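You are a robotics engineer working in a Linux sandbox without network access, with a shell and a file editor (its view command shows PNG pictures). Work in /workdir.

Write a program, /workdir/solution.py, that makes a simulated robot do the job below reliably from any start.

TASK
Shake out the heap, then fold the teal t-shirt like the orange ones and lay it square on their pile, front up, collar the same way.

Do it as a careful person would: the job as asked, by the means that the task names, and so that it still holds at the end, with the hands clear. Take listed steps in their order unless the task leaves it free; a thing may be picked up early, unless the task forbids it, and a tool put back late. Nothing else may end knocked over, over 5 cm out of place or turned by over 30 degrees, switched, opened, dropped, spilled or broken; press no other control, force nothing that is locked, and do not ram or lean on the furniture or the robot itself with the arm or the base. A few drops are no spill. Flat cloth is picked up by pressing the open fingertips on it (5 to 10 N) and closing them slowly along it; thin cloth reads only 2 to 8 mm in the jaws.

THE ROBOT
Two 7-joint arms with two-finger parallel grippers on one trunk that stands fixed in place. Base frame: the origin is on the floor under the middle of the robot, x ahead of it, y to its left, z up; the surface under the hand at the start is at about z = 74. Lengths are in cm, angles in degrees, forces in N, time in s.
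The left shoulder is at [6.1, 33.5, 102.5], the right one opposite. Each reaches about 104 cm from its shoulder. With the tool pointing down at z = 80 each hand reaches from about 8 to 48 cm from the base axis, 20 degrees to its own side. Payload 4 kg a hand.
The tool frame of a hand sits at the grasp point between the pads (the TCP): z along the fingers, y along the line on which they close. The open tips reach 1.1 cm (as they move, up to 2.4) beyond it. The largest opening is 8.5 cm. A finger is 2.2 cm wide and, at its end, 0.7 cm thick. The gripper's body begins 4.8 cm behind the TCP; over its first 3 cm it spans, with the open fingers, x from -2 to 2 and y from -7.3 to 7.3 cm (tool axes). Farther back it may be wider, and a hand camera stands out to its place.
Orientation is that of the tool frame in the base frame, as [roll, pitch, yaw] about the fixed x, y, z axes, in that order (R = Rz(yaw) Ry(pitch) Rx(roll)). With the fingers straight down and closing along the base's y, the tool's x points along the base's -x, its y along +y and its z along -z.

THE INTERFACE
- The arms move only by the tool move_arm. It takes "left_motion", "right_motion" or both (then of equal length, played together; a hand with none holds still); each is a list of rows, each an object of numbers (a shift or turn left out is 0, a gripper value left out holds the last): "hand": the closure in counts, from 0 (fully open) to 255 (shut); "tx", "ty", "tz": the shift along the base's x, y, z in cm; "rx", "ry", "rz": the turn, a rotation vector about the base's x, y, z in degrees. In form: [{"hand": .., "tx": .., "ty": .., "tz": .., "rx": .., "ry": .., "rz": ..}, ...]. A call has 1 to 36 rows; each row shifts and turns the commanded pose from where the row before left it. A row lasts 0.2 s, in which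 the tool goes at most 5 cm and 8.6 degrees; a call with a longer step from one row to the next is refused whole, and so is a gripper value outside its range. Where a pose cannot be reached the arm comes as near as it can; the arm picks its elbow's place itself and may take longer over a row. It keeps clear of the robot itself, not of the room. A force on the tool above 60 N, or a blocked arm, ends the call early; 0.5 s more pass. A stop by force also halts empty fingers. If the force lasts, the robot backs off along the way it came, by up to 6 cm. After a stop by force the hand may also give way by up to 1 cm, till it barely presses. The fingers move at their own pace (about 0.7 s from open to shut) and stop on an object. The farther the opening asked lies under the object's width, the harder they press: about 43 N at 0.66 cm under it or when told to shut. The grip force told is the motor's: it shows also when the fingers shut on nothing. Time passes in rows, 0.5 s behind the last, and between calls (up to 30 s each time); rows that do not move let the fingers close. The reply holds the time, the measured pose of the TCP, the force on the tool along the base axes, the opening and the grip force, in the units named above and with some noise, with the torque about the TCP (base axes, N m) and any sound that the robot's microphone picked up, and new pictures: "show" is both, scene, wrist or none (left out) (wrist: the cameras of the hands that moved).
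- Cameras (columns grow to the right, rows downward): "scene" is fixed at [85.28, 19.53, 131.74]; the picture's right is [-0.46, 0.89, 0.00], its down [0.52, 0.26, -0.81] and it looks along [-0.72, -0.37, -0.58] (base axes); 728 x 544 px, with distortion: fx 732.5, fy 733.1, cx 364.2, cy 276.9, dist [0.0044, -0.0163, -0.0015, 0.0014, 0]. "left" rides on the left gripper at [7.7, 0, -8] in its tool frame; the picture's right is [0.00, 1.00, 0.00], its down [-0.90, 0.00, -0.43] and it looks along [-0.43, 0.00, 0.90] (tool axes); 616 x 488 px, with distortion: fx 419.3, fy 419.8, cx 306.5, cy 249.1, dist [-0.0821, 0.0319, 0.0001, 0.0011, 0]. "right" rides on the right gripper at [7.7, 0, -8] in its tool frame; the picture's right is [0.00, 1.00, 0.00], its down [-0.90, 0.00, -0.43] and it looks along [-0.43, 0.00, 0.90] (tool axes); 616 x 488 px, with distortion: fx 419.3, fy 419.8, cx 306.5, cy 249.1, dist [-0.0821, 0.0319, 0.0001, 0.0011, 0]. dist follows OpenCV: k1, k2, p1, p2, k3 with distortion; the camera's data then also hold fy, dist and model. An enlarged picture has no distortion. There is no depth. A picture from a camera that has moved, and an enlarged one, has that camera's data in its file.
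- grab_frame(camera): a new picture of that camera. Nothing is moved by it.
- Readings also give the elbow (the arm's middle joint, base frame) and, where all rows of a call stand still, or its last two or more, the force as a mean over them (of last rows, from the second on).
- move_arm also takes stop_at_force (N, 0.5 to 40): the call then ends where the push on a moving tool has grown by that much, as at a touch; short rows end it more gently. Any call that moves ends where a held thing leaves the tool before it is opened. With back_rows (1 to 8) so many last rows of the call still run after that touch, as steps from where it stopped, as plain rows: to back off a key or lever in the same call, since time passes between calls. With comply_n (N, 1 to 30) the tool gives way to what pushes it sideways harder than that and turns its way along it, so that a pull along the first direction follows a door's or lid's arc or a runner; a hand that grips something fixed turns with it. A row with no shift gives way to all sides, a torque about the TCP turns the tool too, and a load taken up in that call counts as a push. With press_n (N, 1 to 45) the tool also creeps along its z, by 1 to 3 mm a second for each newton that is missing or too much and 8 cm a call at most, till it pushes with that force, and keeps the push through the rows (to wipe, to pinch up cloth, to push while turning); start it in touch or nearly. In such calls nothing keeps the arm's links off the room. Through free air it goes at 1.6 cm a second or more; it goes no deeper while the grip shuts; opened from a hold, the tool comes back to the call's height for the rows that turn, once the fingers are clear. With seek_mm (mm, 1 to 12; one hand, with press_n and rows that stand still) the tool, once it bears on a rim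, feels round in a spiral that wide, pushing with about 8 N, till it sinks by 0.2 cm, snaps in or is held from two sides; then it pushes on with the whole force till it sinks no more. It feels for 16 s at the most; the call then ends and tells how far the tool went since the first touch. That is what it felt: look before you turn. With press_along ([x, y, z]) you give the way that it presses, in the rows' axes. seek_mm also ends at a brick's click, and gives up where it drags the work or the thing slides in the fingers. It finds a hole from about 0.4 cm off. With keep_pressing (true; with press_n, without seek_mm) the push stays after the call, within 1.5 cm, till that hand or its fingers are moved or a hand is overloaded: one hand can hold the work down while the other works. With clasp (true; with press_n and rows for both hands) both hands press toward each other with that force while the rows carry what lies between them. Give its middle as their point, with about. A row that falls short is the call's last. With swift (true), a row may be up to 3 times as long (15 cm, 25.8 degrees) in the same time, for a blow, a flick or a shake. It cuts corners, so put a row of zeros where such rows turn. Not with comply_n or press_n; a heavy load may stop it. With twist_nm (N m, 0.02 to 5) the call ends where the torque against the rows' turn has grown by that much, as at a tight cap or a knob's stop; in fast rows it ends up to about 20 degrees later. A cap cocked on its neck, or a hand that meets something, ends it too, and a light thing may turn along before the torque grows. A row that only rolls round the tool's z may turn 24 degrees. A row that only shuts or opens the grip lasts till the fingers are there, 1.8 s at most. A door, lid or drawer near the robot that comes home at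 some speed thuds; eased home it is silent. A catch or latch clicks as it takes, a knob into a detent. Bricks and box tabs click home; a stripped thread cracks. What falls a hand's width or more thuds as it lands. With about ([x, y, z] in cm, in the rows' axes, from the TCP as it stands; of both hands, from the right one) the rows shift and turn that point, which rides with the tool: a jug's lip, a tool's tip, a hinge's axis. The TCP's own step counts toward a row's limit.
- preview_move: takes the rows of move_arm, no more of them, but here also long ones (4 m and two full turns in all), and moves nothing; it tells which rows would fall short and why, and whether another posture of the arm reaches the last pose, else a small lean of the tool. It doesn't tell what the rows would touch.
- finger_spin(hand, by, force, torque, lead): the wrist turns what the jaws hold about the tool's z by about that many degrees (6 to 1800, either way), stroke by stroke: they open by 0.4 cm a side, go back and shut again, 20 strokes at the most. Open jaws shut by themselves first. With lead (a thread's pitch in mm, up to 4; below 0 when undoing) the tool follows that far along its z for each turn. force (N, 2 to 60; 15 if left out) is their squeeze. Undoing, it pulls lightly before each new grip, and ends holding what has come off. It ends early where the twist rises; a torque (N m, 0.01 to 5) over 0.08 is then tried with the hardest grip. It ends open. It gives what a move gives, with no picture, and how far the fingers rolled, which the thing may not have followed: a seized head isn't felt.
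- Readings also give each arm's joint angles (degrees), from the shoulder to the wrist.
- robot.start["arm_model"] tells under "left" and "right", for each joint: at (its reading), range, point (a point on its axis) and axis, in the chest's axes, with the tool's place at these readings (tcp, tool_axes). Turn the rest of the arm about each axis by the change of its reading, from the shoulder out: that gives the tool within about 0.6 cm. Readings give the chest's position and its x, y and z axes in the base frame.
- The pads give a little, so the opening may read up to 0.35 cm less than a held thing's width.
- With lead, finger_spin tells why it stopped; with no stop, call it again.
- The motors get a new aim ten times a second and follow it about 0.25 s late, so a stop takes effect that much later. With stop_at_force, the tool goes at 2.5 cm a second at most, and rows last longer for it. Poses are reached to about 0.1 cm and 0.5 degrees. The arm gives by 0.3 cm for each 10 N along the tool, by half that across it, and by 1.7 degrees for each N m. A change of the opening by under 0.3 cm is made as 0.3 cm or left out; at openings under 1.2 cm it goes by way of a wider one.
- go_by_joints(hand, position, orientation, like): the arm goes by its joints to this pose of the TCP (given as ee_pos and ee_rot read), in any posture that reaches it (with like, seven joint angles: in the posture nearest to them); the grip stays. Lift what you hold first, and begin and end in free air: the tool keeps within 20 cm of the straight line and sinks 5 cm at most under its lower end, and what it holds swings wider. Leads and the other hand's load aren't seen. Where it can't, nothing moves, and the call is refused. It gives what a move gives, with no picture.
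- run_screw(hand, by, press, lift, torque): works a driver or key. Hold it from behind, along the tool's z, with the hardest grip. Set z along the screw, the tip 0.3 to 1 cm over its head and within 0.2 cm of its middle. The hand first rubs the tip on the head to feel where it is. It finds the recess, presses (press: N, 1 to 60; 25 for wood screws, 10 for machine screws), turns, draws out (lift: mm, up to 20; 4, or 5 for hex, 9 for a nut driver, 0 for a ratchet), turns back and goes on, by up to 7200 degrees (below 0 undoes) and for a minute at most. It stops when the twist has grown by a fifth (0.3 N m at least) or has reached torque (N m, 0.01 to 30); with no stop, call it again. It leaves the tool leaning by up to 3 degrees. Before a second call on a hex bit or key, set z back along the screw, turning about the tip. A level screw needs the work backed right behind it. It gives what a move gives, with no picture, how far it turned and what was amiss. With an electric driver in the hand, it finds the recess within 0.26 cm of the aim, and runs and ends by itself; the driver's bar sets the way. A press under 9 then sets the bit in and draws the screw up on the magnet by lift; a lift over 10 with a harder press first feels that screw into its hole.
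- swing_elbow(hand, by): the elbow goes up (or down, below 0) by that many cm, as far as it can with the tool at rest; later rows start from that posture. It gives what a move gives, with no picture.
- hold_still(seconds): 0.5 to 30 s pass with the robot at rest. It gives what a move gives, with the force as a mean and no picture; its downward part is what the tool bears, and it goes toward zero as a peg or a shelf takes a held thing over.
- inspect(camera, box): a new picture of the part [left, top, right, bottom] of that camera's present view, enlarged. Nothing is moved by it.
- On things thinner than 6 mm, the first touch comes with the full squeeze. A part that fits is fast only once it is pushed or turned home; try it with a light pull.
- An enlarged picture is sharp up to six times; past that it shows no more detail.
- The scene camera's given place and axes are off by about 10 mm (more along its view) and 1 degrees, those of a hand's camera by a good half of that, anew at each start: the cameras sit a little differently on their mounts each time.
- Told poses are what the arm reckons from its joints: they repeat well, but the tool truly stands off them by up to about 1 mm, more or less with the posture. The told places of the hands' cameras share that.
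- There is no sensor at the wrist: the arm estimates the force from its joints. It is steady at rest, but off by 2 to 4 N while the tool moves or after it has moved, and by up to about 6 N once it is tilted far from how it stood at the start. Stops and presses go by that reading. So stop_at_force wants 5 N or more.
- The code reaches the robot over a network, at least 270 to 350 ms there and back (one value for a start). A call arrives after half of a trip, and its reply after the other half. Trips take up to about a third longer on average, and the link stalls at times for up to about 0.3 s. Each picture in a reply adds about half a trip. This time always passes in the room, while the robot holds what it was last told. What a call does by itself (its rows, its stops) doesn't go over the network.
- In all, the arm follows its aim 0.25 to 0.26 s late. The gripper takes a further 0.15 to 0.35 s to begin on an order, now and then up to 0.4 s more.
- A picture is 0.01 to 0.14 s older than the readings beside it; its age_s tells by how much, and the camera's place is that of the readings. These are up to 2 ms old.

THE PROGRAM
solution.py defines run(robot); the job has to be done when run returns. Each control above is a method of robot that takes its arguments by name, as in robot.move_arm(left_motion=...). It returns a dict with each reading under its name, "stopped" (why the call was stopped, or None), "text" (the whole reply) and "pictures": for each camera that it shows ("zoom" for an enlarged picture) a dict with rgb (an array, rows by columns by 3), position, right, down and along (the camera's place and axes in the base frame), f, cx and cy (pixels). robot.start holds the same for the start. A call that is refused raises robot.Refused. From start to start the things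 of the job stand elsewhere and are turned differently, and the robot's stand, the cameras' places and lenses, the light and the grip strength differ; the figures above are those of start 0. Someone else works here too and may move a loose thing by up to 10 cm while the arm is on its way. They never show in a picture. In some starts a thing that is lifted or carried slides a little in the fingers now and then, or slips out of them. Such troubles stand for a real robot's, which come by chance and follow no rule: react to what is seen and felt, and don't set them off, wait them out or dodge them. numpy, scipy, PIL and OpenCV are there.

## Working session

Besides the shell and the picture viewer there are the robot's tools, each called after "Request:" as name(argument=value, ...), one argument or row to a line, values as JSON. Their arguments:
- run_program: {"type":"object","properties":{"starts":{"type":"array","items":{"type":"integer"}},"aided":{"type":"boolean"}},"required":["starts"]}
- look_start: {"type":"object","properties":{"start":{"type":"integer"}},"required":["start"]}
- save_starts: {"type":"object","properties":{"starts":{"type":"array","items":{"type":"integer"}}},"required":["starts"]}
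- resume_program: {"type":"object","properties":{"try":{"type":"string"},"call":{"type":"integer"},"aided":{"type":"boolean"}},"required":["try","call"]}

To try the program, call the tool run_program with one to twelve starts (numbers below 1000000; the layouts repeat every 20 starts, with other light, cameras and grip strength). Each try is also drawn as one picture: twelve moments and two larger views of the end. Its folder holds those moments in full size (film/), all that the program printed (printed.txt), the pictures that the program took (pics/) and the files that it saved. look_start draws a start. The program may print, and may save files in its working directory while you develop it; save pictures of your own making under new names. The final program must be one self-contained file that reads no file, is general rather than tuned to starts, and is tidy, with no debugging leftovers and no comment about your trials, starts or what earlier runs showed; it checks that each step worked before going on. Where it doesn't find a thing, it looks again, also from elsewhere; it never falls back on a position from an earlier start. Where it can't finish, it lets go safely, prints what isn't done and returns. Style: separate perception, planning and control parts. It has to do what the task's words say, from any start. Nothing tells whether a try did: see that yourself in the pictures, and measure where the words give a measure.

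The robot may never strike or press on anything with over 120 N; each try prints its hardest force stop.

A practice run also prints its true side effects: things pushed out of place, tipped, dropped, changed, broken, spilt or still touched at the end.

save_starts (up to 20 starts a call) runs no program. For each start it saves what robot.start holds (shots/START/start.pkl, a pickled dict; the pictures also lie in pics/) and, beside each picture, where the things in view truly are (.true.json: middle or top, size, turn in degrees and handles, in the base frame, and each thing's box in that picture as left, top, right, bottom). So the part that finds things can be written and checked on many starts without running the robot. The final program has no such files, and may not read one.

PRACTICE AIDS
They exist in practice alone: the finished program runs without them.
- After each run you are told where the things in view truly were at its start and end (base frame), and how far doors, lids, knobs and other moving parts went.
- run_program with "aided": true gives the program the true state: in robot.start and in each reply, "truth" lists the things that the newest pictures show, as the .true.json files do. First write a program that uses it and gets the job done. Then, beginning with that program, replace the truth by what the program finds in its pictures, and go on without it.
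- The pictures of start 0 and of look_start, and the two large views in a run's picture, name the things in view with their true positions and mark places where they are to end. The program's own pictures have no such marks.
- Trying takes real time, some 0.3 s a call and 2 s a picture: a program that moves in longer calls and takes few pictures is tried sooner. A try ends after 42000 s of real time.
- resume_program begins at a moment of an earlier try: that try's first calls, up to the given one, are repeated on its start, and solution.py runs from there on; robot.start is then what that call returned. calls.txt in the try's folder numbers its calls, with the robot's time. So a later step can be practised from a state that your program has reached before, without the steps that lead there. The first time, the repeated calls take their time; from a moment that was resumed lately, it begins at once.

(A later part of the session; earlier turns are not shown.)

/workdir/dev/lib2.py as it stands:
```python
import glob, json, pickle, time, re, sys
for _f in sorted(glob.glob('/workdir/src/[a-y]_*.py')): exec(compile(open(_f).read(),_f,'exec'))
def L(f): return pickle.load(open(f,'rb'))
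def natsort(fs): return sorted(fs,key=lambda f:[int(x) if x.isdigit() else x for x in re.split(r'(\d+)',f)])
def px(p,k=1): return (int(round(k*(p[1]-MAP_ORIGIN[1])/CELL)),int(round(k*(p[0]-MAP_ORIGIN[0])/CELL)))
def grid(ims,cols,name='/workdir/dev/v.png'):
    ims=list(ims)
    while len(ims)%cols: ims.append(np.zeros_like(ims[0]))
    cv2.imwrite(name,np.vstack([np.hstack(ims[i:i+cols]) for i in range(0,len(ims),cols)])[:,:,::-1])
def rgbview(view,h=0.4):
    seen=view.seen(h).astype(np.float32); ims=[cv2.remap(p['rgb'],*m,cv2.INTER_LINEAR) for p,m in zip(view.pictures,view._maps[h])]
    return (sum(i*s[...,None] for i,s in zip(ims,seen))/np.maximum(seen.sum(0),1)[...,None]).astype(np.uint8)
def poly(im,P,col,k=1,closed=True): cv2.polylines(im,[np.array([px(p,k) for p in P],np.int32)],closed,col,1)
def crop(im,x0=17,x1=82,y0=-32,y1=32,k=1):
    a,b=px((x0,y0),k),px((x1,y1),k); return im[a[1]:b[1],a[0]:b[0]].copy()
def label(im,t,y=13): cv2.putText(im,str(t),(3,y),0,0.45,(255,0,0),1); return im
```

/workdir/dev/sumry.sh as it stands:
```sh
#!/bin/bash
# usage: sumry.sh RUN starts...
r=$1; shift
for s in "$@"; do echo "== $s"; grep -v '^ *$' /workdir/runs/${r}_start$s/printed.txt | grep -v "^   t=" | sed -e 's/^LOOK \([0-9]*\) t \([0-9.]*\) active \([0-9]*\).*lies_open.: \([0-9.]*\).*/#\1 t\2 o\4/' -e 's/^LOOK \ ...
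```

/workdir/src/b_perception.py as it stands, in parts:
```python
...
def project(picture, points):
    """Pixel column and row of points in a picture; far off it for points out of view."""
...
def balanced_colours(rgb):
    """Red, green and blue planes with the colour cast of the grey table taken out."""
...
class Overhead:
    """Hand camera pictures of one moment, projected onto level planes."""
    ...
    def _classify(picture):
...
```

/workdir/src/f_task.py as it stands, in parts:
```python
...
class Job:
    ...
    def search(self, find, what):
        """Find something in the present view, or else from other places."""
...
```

```bash
cd /workdir && dev/sumry.sh 024 117 119 100 116 109 2>&1 | cut -c1-200 | sed 's/edges.*DO/DO/'; python dev/t_collar.py 024 | grep FINAL | cut -c1-200
```

```text
== 117
#1 t34.4 o0.21
#2 t41.2 o0.21 DO shake out ok
#3 t74.5 o0.41 DO stretch ok
#4 t109.1 o0.52    fit sc91 at [ 45.1 -20. ] a138.8 body 0.32 extra 6 up False x x x x x x DO lay open ok
#5 t145.7 o0.7    fit sc120 at [ 43.9 -19.4] a82.6 body 0.72 extra 9 up False STEP open_lays False DO shake out ok
#6 t180.0 o0.44 DO stretch ok
#7 t212.5 o0.68    fit sc136 at [44.9 11.2] a-137.2 body 0.52 extra 6 up False x x DO lay open ok
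#8 t250.1 o0.9    fit sc148 at [ 46.8 -15.3] a93.8 body 0.68 extra 11 up False DO lay open ok
#9 t281.4 o0.88    fit sc144 at [22.4 -1.8] a4.9 body 0.72 extra 6 up False DO lay open ok
#10 t314.3 o0.92    fit sc182 at [21.8 -5.3] a9.3 body 0.97 extra 8 up False    edges [16.1 19.6 20.6 19.8 15.9 16.  16.  15.9 16.1 16.1 15.9] [18.  18.8 18.3 18.7 15.9 16.  15.9 15.9 15.8 15.7 15.2] 
#11 t339.2 o0.73    fit sc123 at [22.1 -4.7] a9.7 body 0.96 extra 6 up False    DO fold a f
#12 t368.2 o0.52    strip [22.8 -4.5] 8.0 len 42.9 off -0.8 hem -0.3 [18.9 18.7 18.  17.9 18.  18.  18.1 17.9 17.3 16.8 16.4] DO fold in half ok
#13 t391.1 o0.27    packet [34.1 -2.8] -168.9 [21.4 19.2] fill 0.91
#14 t398.2 o0.27 DO carry to the pile ok
#15 t423.6 o0.29
#16 t432.6 o0.29 FINAL True turn 3.5 size [23.  19.6] over [ 0.6  1.5 -0.1 -1. ] fill 0.89 out 0.8
#17 t442.4 o0.29 FINAL True turn 3.5 size [23.  19.6] over [ 0.6  1.5 -0.2 -0.9] fill 0.89 out 0.8 

== 119
#1 t33.5 o0.21
#2 t40.1 o0.21 DO shake out ok
#3 t74.6 o0.38 DO stretch ok
#4 t101.5 o0.59    fit sc97 at [ 8.1 -5.2] a-12.1 body 0.63 extra 13 up False STEP open_lays False DO shake out ok
#5 t136.4 o0.51 DO stretch ok
#6 t164.6 o0.55    fit sc104 at [42.9  6.9] a-145.7 body 0.36 extra 22 up False DO lay open ok
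#7 t197.7 o0.79    fit sc118 at [ 44.8 -14.8] a85.1 body 0.55 extra 33 up True DO lay open ok
#8 t224.5 o0.69    fit sc99 at [16.2 -8.4] a10.0 body 0.65 extra 7 up False DO lay open ok
#9 t253.9 o0.91    fit sc186 at [20.6 -3.1] a-0.4 body 1.00 extra 10 up False    edges [17.4 19.8 20.5 19.7 15.9 15.9 15.9 16.  15.8 15.6 15.4] [16.9 18.2 19.4 20.3 16.1 16.1 15.9 15.6 15.6 15.4 15.2]
#10 t278.9 o0.73    fit sc126 at [21.1 -2.7] a0.2 body 1.00 extra 10 up False    DO fold a 
#11 t304.1 o0.51    strip [21.7 -2.9] -0.9 len 43.6 off -0.1 hem -0.1 [18.4 18.4 18.  17.8 18.  18.  17.8 17.4 17.  16.6 16. ] DO fold in half ok
#12 t323.9 o0.27    packet [32.2 -3.2] -176.1 [21.5 19.2] fill 0.92
#13 t331.4 o0.27 DO carry to the pile ok
#14 t356.7 o0.28
#15 t364.8 o0.28 FINAL True turn 2.5 size [22.6 18.6] over [ 0.3  0.3 -0.3 -0.5] fill 0.92 out 0.7
#16 t374.6 o0.28 FINAL True turn 1.5 size [22.5 18.6] over [ 0.2  0.3 -0.4 -0.5] fill 0.92 out 0.7 

== 100
#1 t33.4 o0.18
#2 t38.6 o0.18 DO shake out ok
#3 t69.9 o0.29 DO stretch ok
#4 t99.7 o0.36    fit sc55 at [ 1.  10.3] a-30.9 body 0.46 extra 33 up False STEP open_lays False DO shake out ok
#5 t134.6 o0.4 DO stretch ok
#6 t165.9 o0.41    fit sc65 at [28.7 11.2] a-95.9 body 0.18 extra 13 up False STEP open_lays False DO shake out ok
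#7 t197.9 o0.38 DO stretch ok
#8 t228.8 o0.77    fit sc120 at [16.4 -6.9] a-1.2 body 0.65 extra 9 up False DO lay open ok
#9 t262.1 o0.9    fit sc167 at [27.1 -7.5] a7.8 body 0.95 extra 2 up False    DO
#10 t282.7 o0.71    fit sc116 at [27.2 -6.6] a8.3 body 0.96 extra 7 up False    DO fold a f
#11 t305.8 o0.5    strip [28.5 -7.8] 8.9 len 42.7 off 0.1 hem 0.4 [17.4 17.6 17.6 17.5 17.6 17.6 17.7 17.7 16.8 15.6 15.2] DO fold in half ok
#12 t329.6 o0.27    packet [39.6 -6.1] -170.2 [21.9 18.9] fill 0.91
#13 t336.3 o0.27 DO carry to the pile ok
#14 t362.4 o0.3
#15 t369.8 o0.3 FINAL True turn 0.0 size [23.2 20.1] over [-0.   0.4  0.4  0.9] fill 0.90 out 0.8
#16 t379.8 o0.3 FINAL True turn 0.9 size [23.4 20.1] over [0.2 0.4 0.4 0.9] fill 0.89 out 0.9 

== 116
#1 t31.9 o0.18
#2 t36.7 o0.18 DO shake out ok
#3 t68.6 o0.32 DO stretch ok
#4 t104.0 o0.41    fit sc63 at [ 41.7 -32.3] a118.9 body 0.28 extra 7 up False STEP open_lays False DO shake out ok
#5 t135.2 o0.42 DO stretch ok
#6 t165.1 o0.7    fit sc122 at [ 55.9 -29.2] a137.5 body 0.39 extra 6 up True DO lay open ok
#7 t199.6 o0.82    fit sc137 at [ 33.3 -13.1] a17.4 body 0.68 extra 4 up False DO lay open ok
#8 t227.7 o0.89    fit sc165 at [ 33.1 -16.7] a18.9 body 0.89 extra 5 up False DO lay open ok
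#9 t256.7 o0.96    fit sc195 at [ 34.7 -13.6] a16.1 body 1.00 extra 19 up False    edges [19.8 22.1 22.3 19.8 16.1 16.1 16.1 16.  15.9 15.9 15.6] [20.1 23.9 22.5 20.3 16.2 16.1 16.1 16.  15.9 15.7 15.
#10 t277.4 o0.75    fit sc134 at [ 34.5 -12.6] a15.6 body 0.99 extra 11 up False    DO fold
#11 t307.7 o0.53    strip [ 35.6 -13.2] 15.6 len 43.4 off 0.0 hem 0.3 [18.9 18.8 18.5 18.1 18.4 18.2 18.  17.7 17.1 16.4 16.2] DO fold in half ok
#12 t330.5 o0.27    packet [45.8 -9.8] -161.9 [21.  19.1] fill 0.92
#13 t334.9 o0.27 DO carry to the pile ok
#14 t360.5 o0.29
#15 t367.6 o0.29 FINAL True turn 4.5 size [22.6 19.8] over [-0.   0.9 -0.1  0.2] fill 0.89 out 1.0
#16 t377.6 o0.29 FINAL True turn 4.4 size [22.5 19.8] over [-0.   0.9 -0.1  0.2] fill 0.89 out 1.3 

== 109
#1 t34.1 o0.19
#2 t38.8 o0.19 DO shake out ok
#3 t72.0 o0.43 DO stretch ok
#4 t101.6 o0.61    fit sc92 at [ 44.6 -22.7] a125.2 body 0.22 extra 7 up False DO lay open ok
#5 t132.5 o0.82    fit sc136 at [ 48.1 -15.7] a97.3 body 0.67 extra 7 up False DO lay open ok
#6 t166.2 o0.8    fit sc126 at [23.8 -4.1] a7.1 body 0.72 extra 3 up False DO lay open ok
#7 t202.6 o0.91    fit sc181 at [21.4 -4.1] a8.3 body 1.00 extra 10 up False    edges [17.5 18.3 18.6 18.3 16.1 16.  16.2 16.1 16.1 15.9 15.6] [18.3 19.7 19.3 17.2 16.  16.  16.  15.9 16.  16.  15.8] 
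#8 t226.6 o0.72    fit sc125 at [21.7 -3.1] a8.6 body 1.00 extra 9 up False    DO fold a fl
#9 t257.4 o0.51    strip [22.4 -3.8] 8.5 len 43.4 off -0.2 hem -0.2 [18.  17.6 17.3 17.2 17.2 17.3 17.3 17.2 16.9 16.5 16.1] DO fold in half ok
#10 t280.0 o0.26    packet [33.3 -2.4] -171.8 [21.1 18.3] fill 0.93
#11 t286.8 o0.26 DO carry to the pile ok
#12 t314.0 o0.27
#13 t321.9 o0.27 FINAL True turn -3.8 size [22.6 18.4] over [-0.2 -0.5  0.6  0.1] fill 0.88 out 1.0
#14 t331.9 o0.27 FINAL True turn -3.5 size [22.4 18.3] over [-0.4 -0.5  0.5  0.1] fill 0.89 out 1.0 

024_start100 15 FINAL sun [-3.2 -0.1] sun on pile [-3.2 -0.3] tips [[11.6, 5.6], [11.6, -4.7]] neck in box [10.9  0.5] neck on pile [10.9  0.3] vs corners 0.3
024_start100 16 FINAL sun [-3.1 -0. ] sun on pile [-3.1 -0.3] tips [[11.7, 5.1], [11.7, -4.8]] neck in box [10.9  0.3] neck on pile [10.9  0.2] vs corners 0.2
024_start101 39 FINAL sun [-4.1 -0.3] sun on pile [-4.6 -0.1] tips [[11.3, 4.3], [11.3, -5.9]] neck in box [ 9.9 -0.9] neck on pile [ 9.5 -0.5] vs corners -1.0
024_start101 40 FINAL sun [-4.  -0.3] sun on pile [-4.5 -0.1] tips [[11.2, 4.2], [11.2, -6.0]] neck in box [10.  -0.9] neck on pile [ 9.6 -0.5] vs corners -1.0
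024_start109 13 FINAL sun [-3.4  0. ] sun on pile [-3.6  0.4] tips [[11.3, 5.0], [10.5, -5.2]] neck in box [10.2 -0.3] neck on pile [ 9.9 -0.7] vs corners -0.1
024_start109 14 FINAL sun [-3.3  0.1] sun on pile [-3.6  0.5] tips [[11.2, 5.2], [10.5, -5.2]] neck in box [10.3 -0.3] neck on pile [ 9.9 -0.7] vs corners -0.0
024_start115 23 FINAL sun [-3.5 -0.9] sun on pile [-3.4 -0.4] tips [[11.8, 4.1], [11.8, -6.1]] neck in box [10.9 -1. ] neck on pile [11.  -1.9] vs corners -0.6
024_start115 24 FINAL sun [-3.4 -0.8] sun on pile [-3.2 -0.3] tips [[11.8, 4.1], [11.8, -6.1]] neck in box [10.8 -1. ] neck on pile [10.9 -1.9] vs corners -0.6
024_start116 15 FINAL sun [-3.3  0.7] sun on pile [-3.7  0.5] tips [[11.1, 5.4], [11.3, -4.5]] neck in box [10.7  0.5] neck on pile [10.2  1.3] vs corners 1.0
024_start116 16 FINAL sun [-3.3  0.6] sun on pile [-3.7  0.5] tips [[11.0, 5.7], [11.3, -4.5]] neck in box [10.5  0.6] neck on pile [10.1  1.3] vs corners 1.0
024_start117 16 FINAL sun [-3.6 -0.2] sun on pile [-3.3  0.4] tips [[10.9, 4.9], [11.5, -5.2]] neck in box [10.6  0.1] neck on pile [10.8  1.7] vs corners -0.2
024_start117 17 FINAL sun [-3.5 -0.2] sun on pile [-3.2  0.4] tips [[10.9, 5.0], [11.5, -5.3]] neck in box [10.6  0. ] neck on pile [10.8  1.6] vs corners -0.3
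024_start119 15 FINAL sun [-3.3 -0.6] sun on pile [-2.7 -0.2] tips [[11.3, 4.1], [11.3, -6.0]] neck in box [10.6 -1. ] neck on pile [11.2  0.1] vs corners -0.4
024_start119 16 FINAL sun [-3.2 -0.6] sun on pile [-2.6 -0.1] tips [[11.2, 4.4], [11.2, -6.0]] neck in box [10.5 -0.9] neck on pile [11.1  0.1] vs corners -0.4
```

```bash
cd /workdir && for s in 118 101 119 109 117; do echo == $s; grep -A4 "DO fold a flank" runs/024_start$s/printed.txt | cut -c1-300 | grep -E "DO|press_n|n=(9|10|11|12|13|14) " | sed 's/real=[0-9]*//; s/el\[[^]]*\]//g' | head -24; done
```

```text
== 118
DO fold a flank {'left': ([41.7, 15.6, 76.2, -0.2, 20.0, -0.1], [41.6, 5.8, 78.8, -0.2, 20.0, -0.1]), 'right': ([69.1, 13.2, 76.2, -0.2, 20.0, -0.1], [69.0, 5.8, 78.8, -0.2, 20.0, -0.1])}
   t=495.8  n=3 {'press_n': 8.0} None | l [41.8, 15.5, 76.9] F[-0.2, -0.1, 9.0] w0.51 g28.0 q7=-77.6  | r [69.5, 13.4, 76.8] F[-2.6, 0.4, 7.0] w0.23 g28.0 q7=-47.6  |
DO fold a flank {'left': ([43.6, 19.3, 76.3, -4.4, 0.0, 0.0], [42.3, 3.1, 78.9, -4.4, 0.0, 0.0]), 'right': ([69.7, 11.9, 76.2, 175.6, 18.1, -0.5], [69.9, 3.6, 78.8, 175.6, 0.1, 13.5])}
   t=688.3  n=3 {'press_n': 8.0} None | l [43.5, 19.2, 76.6] F[-0.1, -0.8, 7.6] w0.55 g20.2 q7=-13.1  | r [70.2, 11.8, 76.8] F[0.0, -0.9, 7.5] w0.43 g7.3 q7=123.5  |
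   t=691.4  n=11 {'show': 'scene'} None | l [42.2, 3.2, 78.5] F[-0.1, 0.9, 0.8] w0.55 g20.0 q7=-31.9  | r [69.5, 3.6, 78.0] F[-0.6, 0.6, -0.2] w0.39 g7.0 q7=143.0  |
DO fold a flank {'left': ([40.8, -16.2, 76.2, -2.9, 20.0, -1.0], [41.4, -3.4, 78.8, -2.9, 20.0, -1.0]), 'right': ([69.1, -14.0, 76.3, -2.9, 0.0, 0.0], [69.5, -6.3, 78.9, -2.9, 0.0, 0.0])}
   t=717.6  n=3 {'press_n': 8.0} None | l [41.0, -16.4, 76.9] F[-0.6, 1.5, 8.8] w0.43 g27.5 q7=-88.9  | r [69.3, -13.9, 76.6] F[0.4, 1.7, 7.8] w0.51 g4.3 q7=-21.9  |
DO fold a flank {'left': ([41.0, 16.7, 76.3, -5.6, 0.0, 0.0], [40.0, 6.1, 78.9, -5.6, 0.0, 0.0]), 'right': ([67.5, 11.8, 76.2, -5.6, 14.0, 0.0], [67.2, 3.4, 78.9, -5.6, 2.0, 0.0])}
   t=966.6  n=3 {'press_n': 8.0} None | l [41.1, 16.6, 76.7] F[-0.9, 0.2, 7.7] w0.43 g27.1 q7=-22.3  | r [68.1, 11.9, 76.7] F[-1.3, -1.5, 9.4] w0.23 g27.4 q7=-49.1  |
DO fold a flank {'left': ([37.8, -19.4, 76.2, -3.7, 20.0, -1.3], [39.1, 0.6, 78.8, -3.7, 20.0, -1.3]), 'right': ([66.4, -14.2, 76.3, -3.7, 0.0, 0.0], [66.9, -6.0, 78.9, -3.7, 0.0, 0.0])}
   t=992.1  n=3 {'press_n': 8.0} None | l [38.1, -19.5, 76.8] F[0.5, 1.8, 8.0] w0.43 g28.1 q7=-93.4  | r [66.6, -14.0, 76.6] F[0.9, 3.0, 7.8] w0.59 g3.8 q7=-23.8  |
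   t=995.0  n=10 {'show': 'scene'} None | l [39.0, 0.7, 78.2] F[-0.6, 1.0, 1.6] w0.43 g28.2 q7=-98.8  | r [66.7, -6.3, 78.2] F[-0.9, -1.7, -0.6] w0.55 g3.2 q7=-29.6  |
== 101
DO fold a flank {'left': ([42.4, 15.7, 76.3, -8.9, 0.0, 0.0], [40.8, 5.8, 78.9, -8.9, 0.0, 0.0]), 'right': ([68.7, 9.5, 76.2, -8.9, 12.0, 0.0], [67.9, 1.3, 78.9, -8.9, 0.0, 2.0])}
   t=457.5  n=3 {'press_n': 8.0} None | l [42.6, 15.6, 76.9] F[-1.2, 3.3, 8.5] w0.63 g10.4 q7=-20.4  | r [69.0, 9.5, 76.8] F[0.9, 1.4, 8.4] w0.45 g7.3 q7=-48.9  |
DO fold a flank {'left': ([37.4, -16.8, 76.2, -7.0, 19.9, -2.4], [38.9, -4.5, 78.8, -7.0, 19.9, -2.4]), 'right': ([65.8, -16.8, 76.3, -7.0, 0.0, 0.0], [66.7, -9.1, 78.9, -7.0, 0.0, 0.0])}
   t=482.4  n=3 {'press_n': 8.0} None | l [37.6, -16.8, 76.9] F[-3.3, 4.1, 7.3] w0.48 g34.3 q7=-91.1  | r [65.9, -16.7, 76.6] F[1.3, 5.1, 8.1] w0.45 g8.7 q7=-24.2  |
DO fold a flank {'left': ([42.8, 17.8, 76.3, -10.1, 0.0, 0.0], [41.1, 8.4, 78.9, -10.1, 0.0, 0.0]), 'right': ([68.8, 10.9, 76.2, -10.1, 16.0, -2.0], [67.9, 3.6, 78.9, -10.1, 4.0, 0.0])}
   t=783.4  n=3 {'press_n': 8.0} None | l [42.9, 17.7, 76.9] F[-2.5, 1.5, 7.2] w0.48 g33.9 q7=-18.8  | r [69.1, 11.0, 76.8] F[-1.0, 2.0, 8.7] w0.36 g33.0 q7=-52.8  |
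DO fold a flank {'right': ([34.5, 15.4, 76.3, 21.0, 0.0, 0.0], [39.2, 3.3, 78.9, 21.0, 0.0, 0.0]), 'left': ([61.3, 22.1, 76.3, 21.0, 0.0, 0.0], [64.4, 14.1, 78.9, 21.0, 0.0, 0.0])}
   t=961.7  n=3 {'press_n': 8.0} None | r [34.6, 15.4, 76.8] F[2.0, 1.8, 8.4] w0.51 g34.0 q7=-48.9  | l [61.4, 22.1, 76.6] F[-5.0, 2.7, 8.5] w0.36 g33.7 q7=-31.1  |
DO fold a flank {'right': ([46.8, -15.8, 76.3, 21.6, 0.0, 0.0], [42.6, -5.2, 78.9, 21.6, 0.0, 0.0]), 'left': ([70.7, -2.8, 76.3, 21.6, 10.0, 4.0], [68.5, 3.9, 78.9, 21.6, 0.0, 0.0])}
   t=982.0  n=3 {'press_n': 8.0} None | r [46.9, -15.7, 76.8] F[-0.2, 1.4, 8.0] w0.48 g33.9 q7=-8.4  | l [71.1, -2.8, 76.8] F[-2.6, 3.4, 7.6] w0.39 g33.8 q7=-55.9  |
== 119
DO fold a flank {'left': ([33.7, 15.7, 76.2, -0.4, 14.0, -0.1], [33.4, 0.1, 78.8, -0.4, 20.0, -0.1]), 'right': ([61.6, 10.1, 76.3, -0.4, 0.0, 0.0], [61.6, 3.1, 78.9, -0.4, 0.0, 0.0])}
   t=268.1  n=3 {'press_n': 8.0} None | l [33.9, 15.6, 76.9] F[0.2, -0.3, 7.8] w0.35 g21.1 q7=-72.1  | r [61.9, 10.1, 76.6] F[-0.1, -0.3, 8.1] w0.59 g6.7 q7=-40.5  |
   t=270.7  n=9 {'show': 'scene'} None | l [33.4, 0.1, 78.3] F[-2.5, 0.4, 1.6] w0.35 g21.0 q7=-80.6  | r [61.4, 3.1, 78.3] F[0.0, 1.0, 0.1] w0.39 g21.1 q7=-37.2  |
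DO fold a flank {'left': ([33.9, -20.5, 76.2, 0.2, 20.0, 0.1], [33.8, -7.1, 78.8, 0.2, 20.0, 0.1]), 'right': ([62.0, -16.2, 76.3, 0.2, 0.0, 0.0], [62.0, -9.0, 78.9, 0.2, 0.0, 0.0])}
   t=295.2  n=3 {'press_n': 8.0} None | l [34.0, -20.5, 77.0] F[-2.0, 1.2, 7.9] w0.59 g6.0 q7=-100.3  | r [62.1, -16.1, 76.6] F[1.3, 1.3, 6.9] w0.35 g21.4 q7=-20.0  |
== 109
DO fold a flank {'right': ([32.3, 14.7, 76.3, 8.3, 0.0, 0.0], [34.0, 3.0, 78.9, 8.3, 0.0, 0.0]), 'left': ([59.9, 15.7, 76.3, 8.3, 0.0, 0.0], [61.0, 7.8, 78.9, 8.3, 0.0, 0.0])}
   t=216.6  n=3 {'press_n': 8.0} None | r [32.4, 14.8, 76.8] F[-0.3, 0.5, 8.3] w0.61 g18.9 q7=-66.1  | l [60.0, 15.6, 76.6] F[-0.7, 0.4, 8.1] w0.23 g40.5 q7=-26.9  |
DO fold a flank {'right': ([37.7, -19.0, 76.3, 184.5, 0.0, 0.0], [35.6, -5.2, 78.9, 188.6, 0.0, 0.0]), 'left': ([64.0, -11.1, 76.3, 8.6, 6.0, 0.0], [63.0, -2.8, 78.9, 8.6, 0.0, 0.0])}
   t=244.6  n=3 {'press_n': 8.0} None | r [37.7, -19.0, 76.9] F[-0.6, 3.8, 8.0] w0.67 g11.2 q7=149.3  | l [64.3, -11.1, 76.7] F[-1.2, 1.8, 7.8] w0.43 g4.9 q7=-48.7  |
== 117
DO fold a flank {'right': ([32.1, 15.7, 76.3, 9.3, 0.0, 0.0], [34.6, 0.1, 78.9, 9.3, 0.0, 0.0]), 'left': ([59.9, 15.5, 76.3, 9.3, 0.0, 0.0], [61.3, 7.0, 78.9, 9.3, 0.0, 0.0])}
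   t=328.7  n=3 {'press_n': 8.0} None | r [32.2, 15.6, 76.8] F[-0.9, -0.8, 8.1] w0.59 g2.7 q7=-64.2  | l [60.1, 15.3, 76.6] F[0.3, -1.2, 8.1] w0.62 g2.4 q7=-28.0  |
   t=331.5  n=9 {'show': 'scene'} None | l [61.1, 7.2, 78.5] F[0.5, 0.7, 1.4] w0.35 g21.5 q7=-35.6  | r [34.5, 0.0, 78.6] F[-1.1, -1.0, 0.8] w0.31 g22.0 q7=-54.6  |
DO fold a flank {'right': ([38.2, -19.3, 76.3, 183.8, 0.0, 0.0], [36.2, -7.4, 78.9, 189.7, 0.0, 0.0]), 'left': ([64.4, -11.3, 76.3, 9.7, 8.0, 0.0], [63.4, -4.0, 78.9, 9.7, 0.0, 0.0])}
   t=356.2  n=3 {'press_n': 8.0} None | r [38.4, -19.1, 76.8] F[-2.4, -1.0, 9.2] w0.7 g11.2 q7=151.5  | l [64.6, -11.4, 76.7] F[0.7, 0.8, 7.7] w0.35 g18.9 q7=-51.2  |
```

```bash
cd /workdir && K=0.72 C=6 python dev/looks.py 024 118:16-17 118:22-24 118:31-33 101:16-18 101:27-28 101:7-11 115:11-11 117:5-5 118:10-11
```

```text
(no output)
```

View /workdir/dev/v.png

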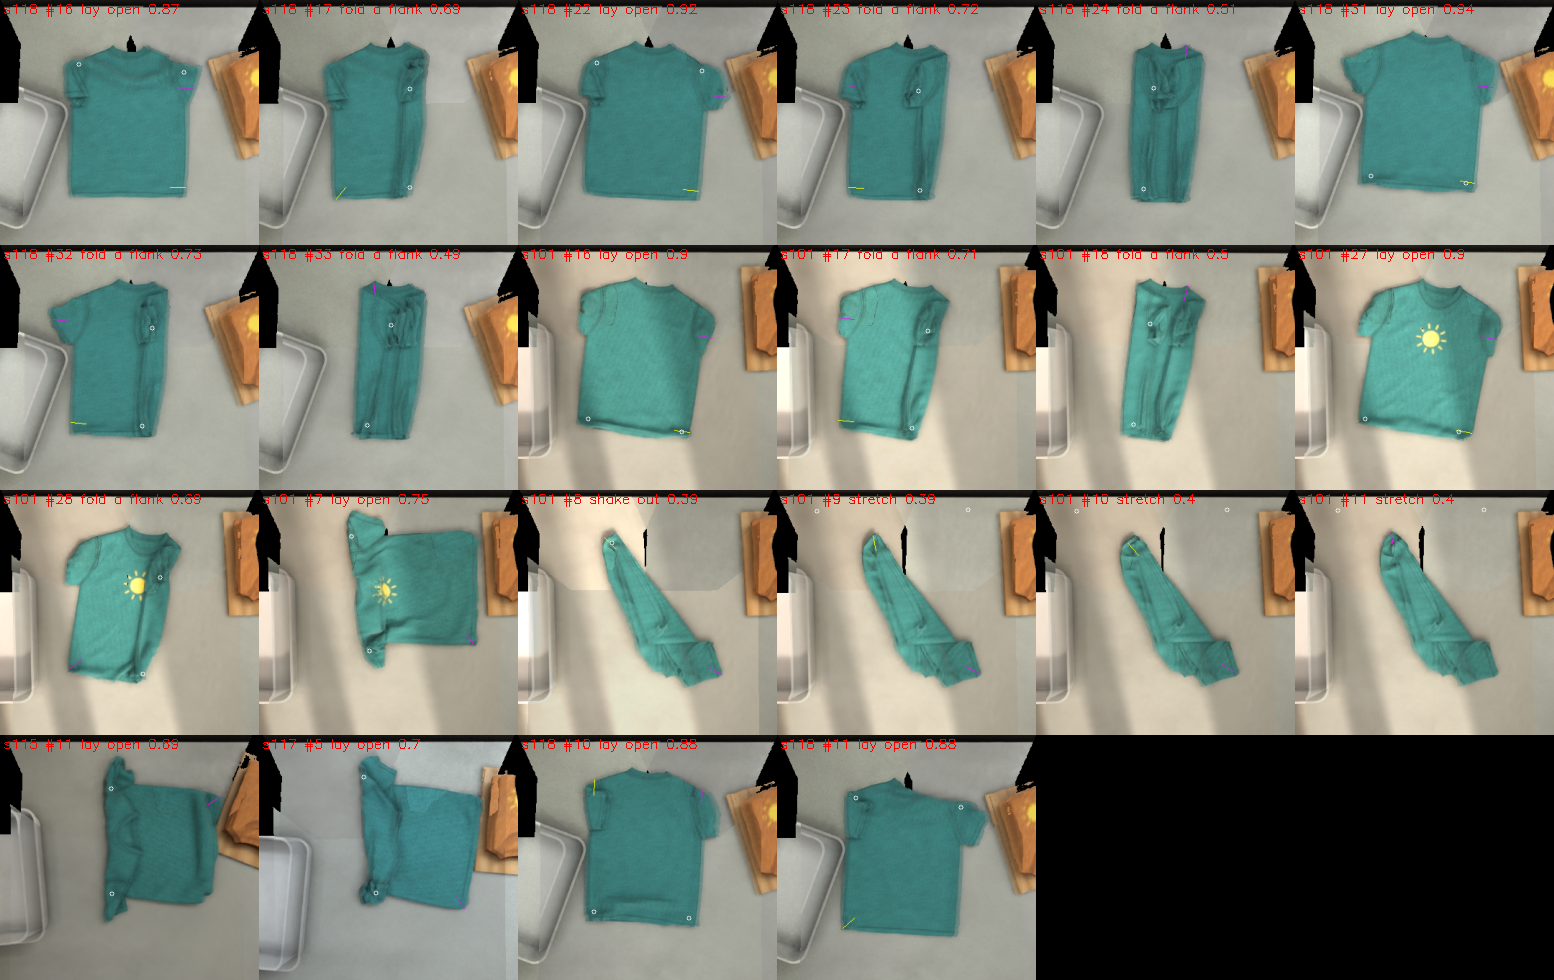

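```bash
cd /workdir && cat > dev/t_flank.py <<'E'
import re,glob,sys
for f in sorted(glob.glob('/workdir/runs/02[14]_start*/printed.txt')):
    L=open(f).read().split('\n'); n=0
    for i,l in enumerate(L):
        if l.startswith('DO fold a flank'):
            plan=eval(l[len('DO fold a flank '):]); side=list(plan)[1]; s=side[0]
            rows=[x for x in L[i+1:i+8] if x.startswith('   t=')][:5]
            P=[re.search(r'\| '+s+r' (\[[^\]]+\]) F(\[[^\]]+\]) w([\d.-]+)',x) for x in rows]
            res=[x.strip() for x in L[i+1:i+14] if x.strip().startswith(('edges','strip'))][:1]
            prev=[x.strip() for x in L[max(0,i-12):i] if x.strip().startswith('edges')][-1]
            nums=lambda t:[float(v) for v in re.findall(r'-?[\d.]+',t[t.index('[',10 if t.startswith('strip') else 0):].split(']')[0])]
            if not res: continue
            r=res[0]
            if r.startswith('edges'): out=nums(r); k='1st'
            else: w=[float(v) for v in re.findall(r'-?[\d.]+',r.split('[')[-1])]; out=[a-b for a,b in zip(w,nums(prev))]; k='2nd'
            print(f.split('/')[-2][-3:],k,side[0],'pinch',plan[side][0],'endlean',plan[side][1][4:],'z',eval(P[1][1])[2],'w',P[1][3],'end err',[round(a-b,1) for a,b in zip(eval(P[2][1]),plan[side][1])],'->',[round(v,1) for v in out[-3:]])
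E
python dev/t_flank.py | sort -k2,3 | cut -c1-200
```

```text
100 1st l pinch [65.8, 11.7, 76.3, 7.8, 0.0, 0.0] endlean [0.0, 0.0] z 76.7 w 0.4 end err [-0.1, 0.2, -0.5] -> [8.7, 8.3, 8.4]
101 1st l pinch [61.3, 22.1, 76.3, 21.0, 0.0, 0.0] endlean [0.0, 0.0] z 76.6 w 0.36 end err [-0.1, 0.1, -0.5] -> [8.4, 8.3, 8.3]
106 1st l pinch [60.9, 12.8, 76.3, 20.1, 0.0, 0.0] endlean [0.0, 0.0] z 76.6 w 0.29 end err [-0.1, 0.0, -0.5] -> [8.5, 8.3, 8.2]
108 1st l pinch [66.2, 12.9, 76.3, 3.0, 0.0, 0.0] endlean [0.0, 0.0] z 76.7 w 0.36 end err [0.0, 0.1, -0.2] -> [8.9, 8.7, 8.6]
109 1st l pinch [59.9, 15.7, 76.3, 8.3, 0.0, 0.0] endlean [0.0, 0.0] z 76.6 w 0.23 end err [-0.1, 0.0, -0.5] -> [8.7, 8.4, 8.2]
110 1st l pinch [63.5, 11.9, 76.3, 1.0, 0.0, 0.0] endlean [0.0, 0.0] z 76.6 w 0.36 end err [-0.1, 0.1, -0.5] -> [8.5, 8.5, 8.6]
111 1st l pinch [63.9, 13.4, 76.3, 2.0, 0.0, 0.0] endlean [0.0, 0.0] z 76.6 w 0.31 end err [-0.1, 0.3, -0.6] -> [8.8, 8.8, 8.7]
112 1st l pinch [60.0, 15.9, 76.3, 9.2, 0.0, 0.0] endlean [0.0, 0.0] z 76.7 w 0.36 end err [-0.2, 0.2, -0.6] -> [9.1, 8.7, 8.3]
114 1st l pinch [59.6, 15.7, 76.3, 7.8, 0.0, 0.0] endlean [0.0, 0.0] z 76.6 w 0.4 end err [-0.2, 0.2, -0.4] -> [8.7, 8.7, 8.9]
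114 1st l pinch [62.7, 15.7, 76.3, 8.4, 0.0, 0.0] endlean [0.0, 0.0] z 76.6 w 0.47 end err [0.0, 0.1, -0.4] -> [9.2, 9.0, 8.4]
115 1st l pinch [63.4, 25.9, 76.3, 21.2, 0.0, 0.0] endlean [0.0, 0.0] z 76.6 w 0.36 end err [-0.1, 0.1, -0.4] -> [8.5, 8.6, 8.2]
116 1st l pinch [70.1, 11.1, 76.3, 16.1, 0.0, 0.0] endlean [4.0, 0.0] z 76.6 w 0.41 end err [-0.1, 0.2, -0.5] -> [8.8, 8.8, 8.6]
117 1st l pinch [59.9, 15.5, 76.3, 9.3, 0.0, 0.0] endlean [0.0, 0.0] z 76.6 w 0.62 end err [-0.2, 0.2, -0.4] -> [8.9, 8.3, 8.4]
101 1st r pinch [68.7, 9.5, 76.2, -8.9, 12.0, 0.0] endlean [0.0, 2.0] z 76.8 w 0.45 end err [-0.1, 0.0, -0.7] -> [7.6, 6.8, 6.2]
101 1st r pinch [68.8, 10.9, 76.2, -10.1, 16.0, -2.0] endlean [4.0, 0.0] z 76.8 w 0.36 end err [-0.1, -0.1, -0.6] -> [7.3, 6.2, 4.9]
118 1st r pinch [67.5, 11.8, 76.2, -5.6, 14.0, 0.0] endlean [2.0, 0.0] z 76.7 w 0.23 end err [-0.3, -0.1, -0.9] -> [7.5, 7.0, 6.5]
118 1st r pinch [69.1, 13.2, 76.2, -0.2, 20.0, -0.1] endlean [20.0, -0.1] z 76.8 w 0.23 end err [-0.1, -0.1, -0.8] -> [6.7, 5.5, 4.5]
118 1st r pinch [69.7, 11.9, 76.2, 175.6, 18.1, -0.5] endlean [0.1, 13.5] z 76.8 w 0.43 end err [-0.4, 0.0, -0.8] -> [7.4, 7.0, 6.3]
119 1st r pinch [61.6, 10.1, 76.3, -0.4, 0.0, 0.0] endlean [0.0, 0.0] z 76.6 w 0.59 end err [-0.2, 0.0, -0.6] -> [9.0, 8.8, 8.4]
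100 2nd l pinch [68.8, -13.7, 76.2, 8.3, 20.0, 0.0] endlean [8.0, -2.0] z 76.8 w 0.4 end err [-0.1, 0.1, -1.1] -> [8.1, 7.3, 6.8]
101 2nd l pinch [70.7, -2.8, 76.3, 21.6, 10.0, 4.0] endlean [0.0, 0.0] z 76.8 w 0.39 end err [-0.2, 0.1, -0.8] -> [8.4, 7.9, 6.8]
106 2nd l pinch [69.8, -12.0, 76.2, 21.0, 20.0, 2.0] endlean [4.0, -4.0] z 76.8 w 0.29 end err [-0.1, 0.2, -0.7] -> [8.5, 8.3, 7.4]
108 2nd l pinch [67.0, -13.7, 76.2, 1.9, 14.0, -2.0] endlean [4.0, -4.0] z 76.8 w 0.48 end err [-0.1, 0.0, -0.8] -> [8.1, 7.7, 7.5]
109 2nd l pinch [64.0, -11.1, 76.3, 8.6, 6.0, 0.0] endlean [0.0, 0.0] z 76.7 w 0.43 end err [-0.2, 0.0, -0.7] -> [8.2, 8.1, 7.9]
112 2nd l pinch [64.1, -9.5, 76.3, 9.0, 4.0, 0.0] endlean [0.0, 0.0] z 76.8 w 0.36 end err [-0.1, 0.1, -0.5] -> [8.4, 7.6, 7.7]
114 2nd l pinch [63.5, -10.5, 76.3, 7.7, 4.0, 0.0] endlean [0.0, 0.0] z 76.7 w 0.4 end err [0.0, 0.2, -0.6] -> [8.2, 8.2, 7.6]
114 2nd l pinch [66.1, -10.1, 76.3, 8.6, 10.0, 2.0] endlean [0.0, 0.0] z 76.7 w 0.47 end err [-0.2, 0.0, -0.7] -> [8.4, 7.9, 8.2]
115 2nd l pinch [72.4, 1.3, 76.3, 20.9, 8.0, 2.0] endlean [0.0, 0.0] z 76.9 w 0.64 end err [-0.1, 0.0, -0.5] -> [8.4, 8.0, 9.0]
116 2nd l pinch [76.1, -14.1, 75.9, -164.4, 32.7, -1.4] endlean [10.7, -19.4] z 76.8 w 0.41 end err [-0.1, 0.0, -0.6] -> [8.3, 7.6, 7.6]
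117 2nd l pinch [64.4, -11.3, 76.3, 9.7, 8.0, 0.0] endlean [0.0, 0.0] z 76.7 w 0.35 end err [-0.1, 0.1, -0.6] -> [8.4, 8.5, 8.0]
101 2nd r pinch [65.8, -16.8, 76.3, -7.0, 0.0, 0.0] endlean [0.0, 0.0] z 76.6 w 0.45 end err [-0.1, -0.1, -0.5] -> [7.9, 7.6, 7.5]
110 2nd r pinch [64.2, -14.9, 76.3, 1.5, 0.0, 0.0] endlean [0.0, 0.0] z 76.6 w 0.33 end err [-0.1, -0.2, -0.5] -> [8.9, 8.5, 8.2]
111 2nd r pinch [65.1, -13.1, 76.3, 2.6, 0.0, 0.0] endlean [0.0, 0.0] z 76.6 w 0.53 end err [-0.2, -0.1, -0.4] -> [8.8, 8.5, 8.3]
118 2nd r pinch [66.4, -14.2, 76.3, -3.7, 0.0, 0.0] endlean [0.0, 0.0] z 76.6 w 0.59 end err [-0.2, -0.3, -0.7] -> [8.1, 7.9, 7.5]
118 2nd r pinch [69.1, -14.0, 76.3, -2.9, 0.0, 0.0] endlean [0.0, 0.0] z 76.6 w 0.51 end err [-0.2, -0.2, -0.6] -> [8.5, 8.3, 7.7]
119 2nd r pinch [62.0, -16.2, 76.3, 0.2, 0.0, 0.0] endlean [0.0, 0.0] z 76.6 w 0.35 end err [-0.1, -0.1, -0.6] -> [8.0, 7.8, 7.6]
```

```bash
cd /workdir && python - <<'E'
exec(open('/workdir/dev/lib2.py').read())
ims=[]
for run,s,n in (('024',101,27),('024',101,7),('024',101,28),('024',101,40)):
    d=L(f'/workdir/runs/{run}_start{s}/look{n:02d}.pkl')
    for p in d['pictures']:
        lay=Overhead._classify(p); im=p['rgb'].copy(); r,g,b=balanced_colours(p['rgb'])
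        m=np.uint8(lay['teal']); cs,_=cv2.findContours(m,cv2.RETR_EXTERNAL,cv2.CHAIN_APPROX_NONE); full=np.zeros_like(m); cv2.drawContours(full,[max(cs,key=cv2.contourArea)],-1,1,-1)
        hole=cv2.erode(full&~m,np.ones((5,5),np.uint8))>0
        print(s,n,'hole px',hole.sum(),'raw',np.median(p['rgb'][hole],axis=0) if hole.any() else None,'bal',[round(float(np.median(c[hole]))) for c in (r,g,b)] if hole.any() else None,'yellow share',lay['yellow'][hole].mean() if hole.any() else None)
        ims.append(cv2.resize(im,None,fx=0.6,fy=0.6))
grid(ims,4)
E
```

```text
101 27 hole px 597 raw [255. 255. 152.] bal [249, 251, 167] yellow share 0.0117252935
101 27 hole px 625 raw [255. 254. 134.] bal [237, 256, 153] yellow share 0.2656
101 7 hole px 345 raw [252. 234. 109.] bal [244, 230, 119] yellow share 0.76521736
101 7 hole px 189 raw [255. 233. 111.] bal [236, 233, 128] yellow share 0.5925926
101 28 hole px 534 raw [255. 253. 130.] bal [249, 250, 143] yellow share 0.505618
101 28 hole px 601 raw [255. 246. 119.] bal [237, 246, 137] yellow share 0.5391015
101 40 hole px 1120 raw [255. 230.  88.] bal [249, 228, 98] yellow share 0.91964287
```

View /workdir/dev/v.png

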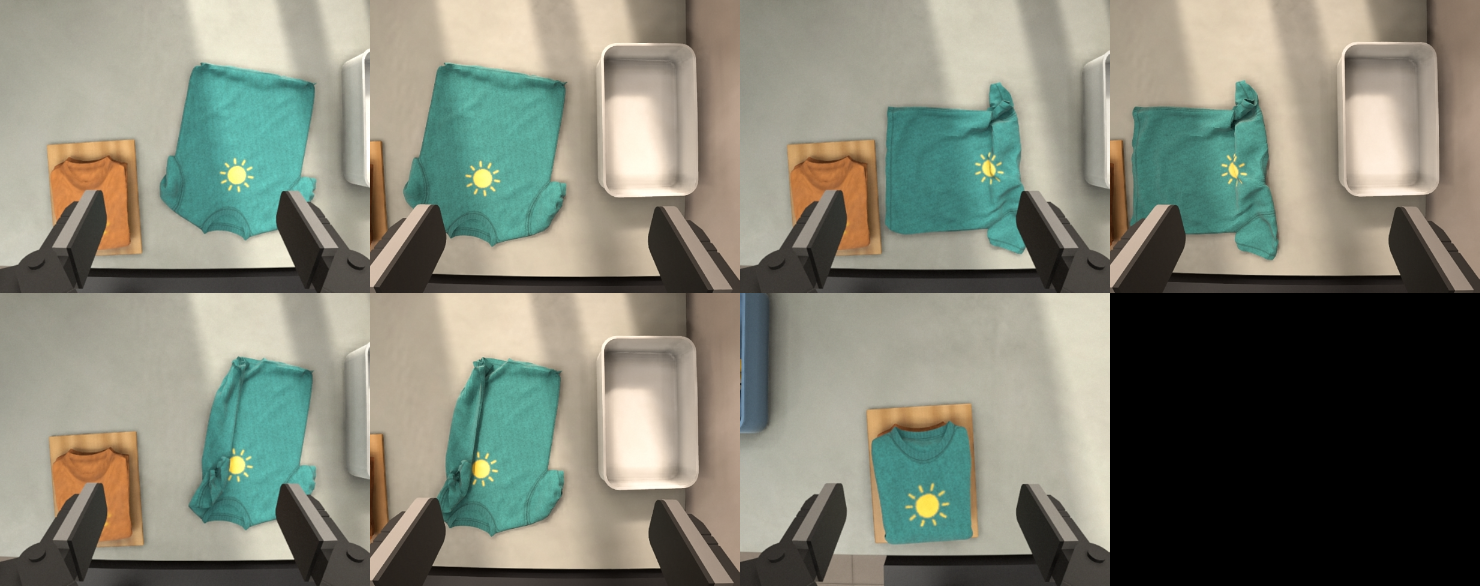

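```bash
cd /workdir && python - <<'E'
exec(open('/workdir/dev/lib2.py').read())
ims=[]
for s,n in ((118,16),(118,22),(118,31),(101,16),(101,27),(119,9)):
    for k in (0,1):
        d=L(f'/workdir/runs/024_start{s}/look{n+k:02d}.pkl'); nx=L(f'/workdir/runs/024_start{s}/look{n+1:02d}.pkl')['plan'][1]['right']
        p=d['pictures'][0]; c=np.array([*nx[0,:2],74.4])+[-3,-4,0]; u,v=project(p,c[None])
        im=cv2.resize(cv2.getRectSubPix(p['rgb'],(130,130),(float(u[0]),float(v[0]))),(260,260),interpolation=cv2.INTER_CUBIC)
        ims.append(label(cv2.convertScaleAbs(im,alpha=1.3),f'{s}:{n+k}'))
grid(ims[0::2]+ims[1::2],6)
E
grep -A7 "DO fold a flank" runs/024_start101/printed.txt | cut -c1-290 | sed 's/real=[0-9]*//' | head -8;  grep -A7 "DO fold a flank" runs/024_start119/printed.txt | cut -c1-290 | sed 's/real=[0-9]*//' | head -8
```

```text
DO fold a flank {'left': ([42.4, 15.7, 76.3, -8.9, 0.0, 0.0], [40.8, 5.8, 78.9, -8.9, 0.0, 0.0]), 'right': ([68.7, 9.5, 76.2, -8.9, 12.0, 0.0], [67.9, 1.3, 78.9, -8.9, 0.0, 2.0])}
   t=451.3  n=22 {} None | l [42.5, 15.7, 77.0] F[-2.0, 1.7, 2.0] w3.57 g0.6 q7=-20.7 el[30, 24, 136] | r [68.8, 9.4, 77.0] F[1.1, 2.4, 3.4] w3.6 g0.0 q7=-48.9 el[39, -10, 115] |
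   t=457.5  n=3 {'press_n': 8.0} None | l [42.6, 15.6, 76.9] F[-1.2, 3.3, 8.5] w0.63 g10.4 q7=-20.4 el[30, 24, 136] | r [69.0, 9.5, 76.8] F[0.9, 1.4, 8.4] w0.45 g7.3 q7=-48.9 el[39, -10, 115] |
   t=459.6  n=6 {'show': 'scene'} None | l [40.8, 5.9, 78.6] F[-1.3, 3.1, 1.2] w0.48 g33.3 q7=-32.0 el[28, 18, 135] | r [67.8, 1.3, 78.2] F[1.8, 2.5, 1.8] w0.39 g5.8 q7=-39.0 el[42, -16, 116] |
   t=461.3  n=1 {} None | l [40.8, 5.9, 78.6] F[-1.3, 3.1, 1.0] w3.0 g0.0 q7=-32.0 el[28, 18, 135] | r [67.8, 1.3, 78.3] F[2.0, 2.4, 1.7] w3.0 g0.0 q7=-39.0 el[42, -16, 116] |
   t=464.1  n=6 {} None | l [40.4, 2.8, 90.8] F[-2.0, 0.9, 0.0] w3.0 g0.0 q7=-33.5 el[22, 21, 140] | r [67.5, -0.8, 90.7] F[0.7, 2.0, 1.3] w3.0 g0.0 q7=-38.0 el[39, -18, 123] |
STEP first_flank_folds True
   t=467.9  n=11 {'show': 'wrist'} None | l [47.0, 15.0, 126.1] F[-2.0, 2.3, 0.0] w8.52 g0.0 q7=-30.8 el[9, 32, 144] | r [47.1, -15.0, 126.2] F[-0.8, 1.5, 2.5] w8.52 g0.2 q7=-31.8 el[10, -32, 144] |
DO fold a flank {'left': ([33.7, 15.7, 76.2, -0.4, 14.0, -0.1], [33.4, 0.1, 78.8, -0.4, 20.0, -0.1]), 'right': ([61.6, 10.1, 76.3, -0.4, 0.0, 0.0], [61.6, 3.1, 78.9, -0.4, 0.0, 0.0])}
   t=261.9  n=21 {} None | l [33.8, 15.7, 76.9] F[-2.0, 0.2, 0.9] w3.67 g0.0 q7=-72.3 el[20, 15, 138] | r [61.6, 10.1, 77.0] F[1.1, 1.0, 0.1] w3.59 g0.1 q7=-40.4 el[39, -10, 116] |
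   t=268.1  n=3 {'press_n': 8.0} None | l [33.9, 15.6, 76.9] F[0.2, -0.3, 7.8] w0.35 g21.1 q7=-72.1 el[20, 15, 138] | r [61.9, 10.1, 76.6] F[-0.1, -0.3, 8.1] w0.59 g6.7 q7=-40.5 el[39, -10, 115] |
   t=270.7  n=9 {'show': 'scene'} None | l [33.4, 0.1, 78.3] F[-2.5, 0.4, 1.6] w0.35 g21.0 q7=-80.6 el[12, 8, 136] | r [61.4, 3.1, 78.3] F[0.0, 1.0, 0.1] w0.39 g21.1 q7=-37.2 el[39, -15, 121] |
   t=272.4  n=1 {} None | l [33.4, 0.2, 78.4] F[-2.9, 0.4, 1.0] w2.96 g0.1 q7=-80.6 el[12, 8, 136] | r [61.4, 3.2, 78.3] F[0.2, 1.0, 0.1] w3.0 g0.1 q7=-37.2 el[39, -15, 121] |
   t=275.2  n=6 {} None | l [33.3, -2.9, 90.8] F[-2.2, -0.6, 1.1] w2.96 g0.0 q7=-75.9 el[10, 17, 141] | r [61.5, 1.0, 90.8] F[1.4, 0.6, -0.9] w3.0 g0.0 q7=-35.0 el[36, -17, 127] |
STEP first_flank_folds True
   t=278.9  n=11 {'show': 'wrist'} None | l [46.9, 15.0, 126.0] F[-2.9, 0.1, 1.7] w8.5 g0.0 q7=-28.5 el[8, 31, 144] | r [47.0, -15.0, 126.1] F[1.0, 1.3, -1.5] w8.5 g0.1 q7=-31.7 el[9, -32, 144] |
```

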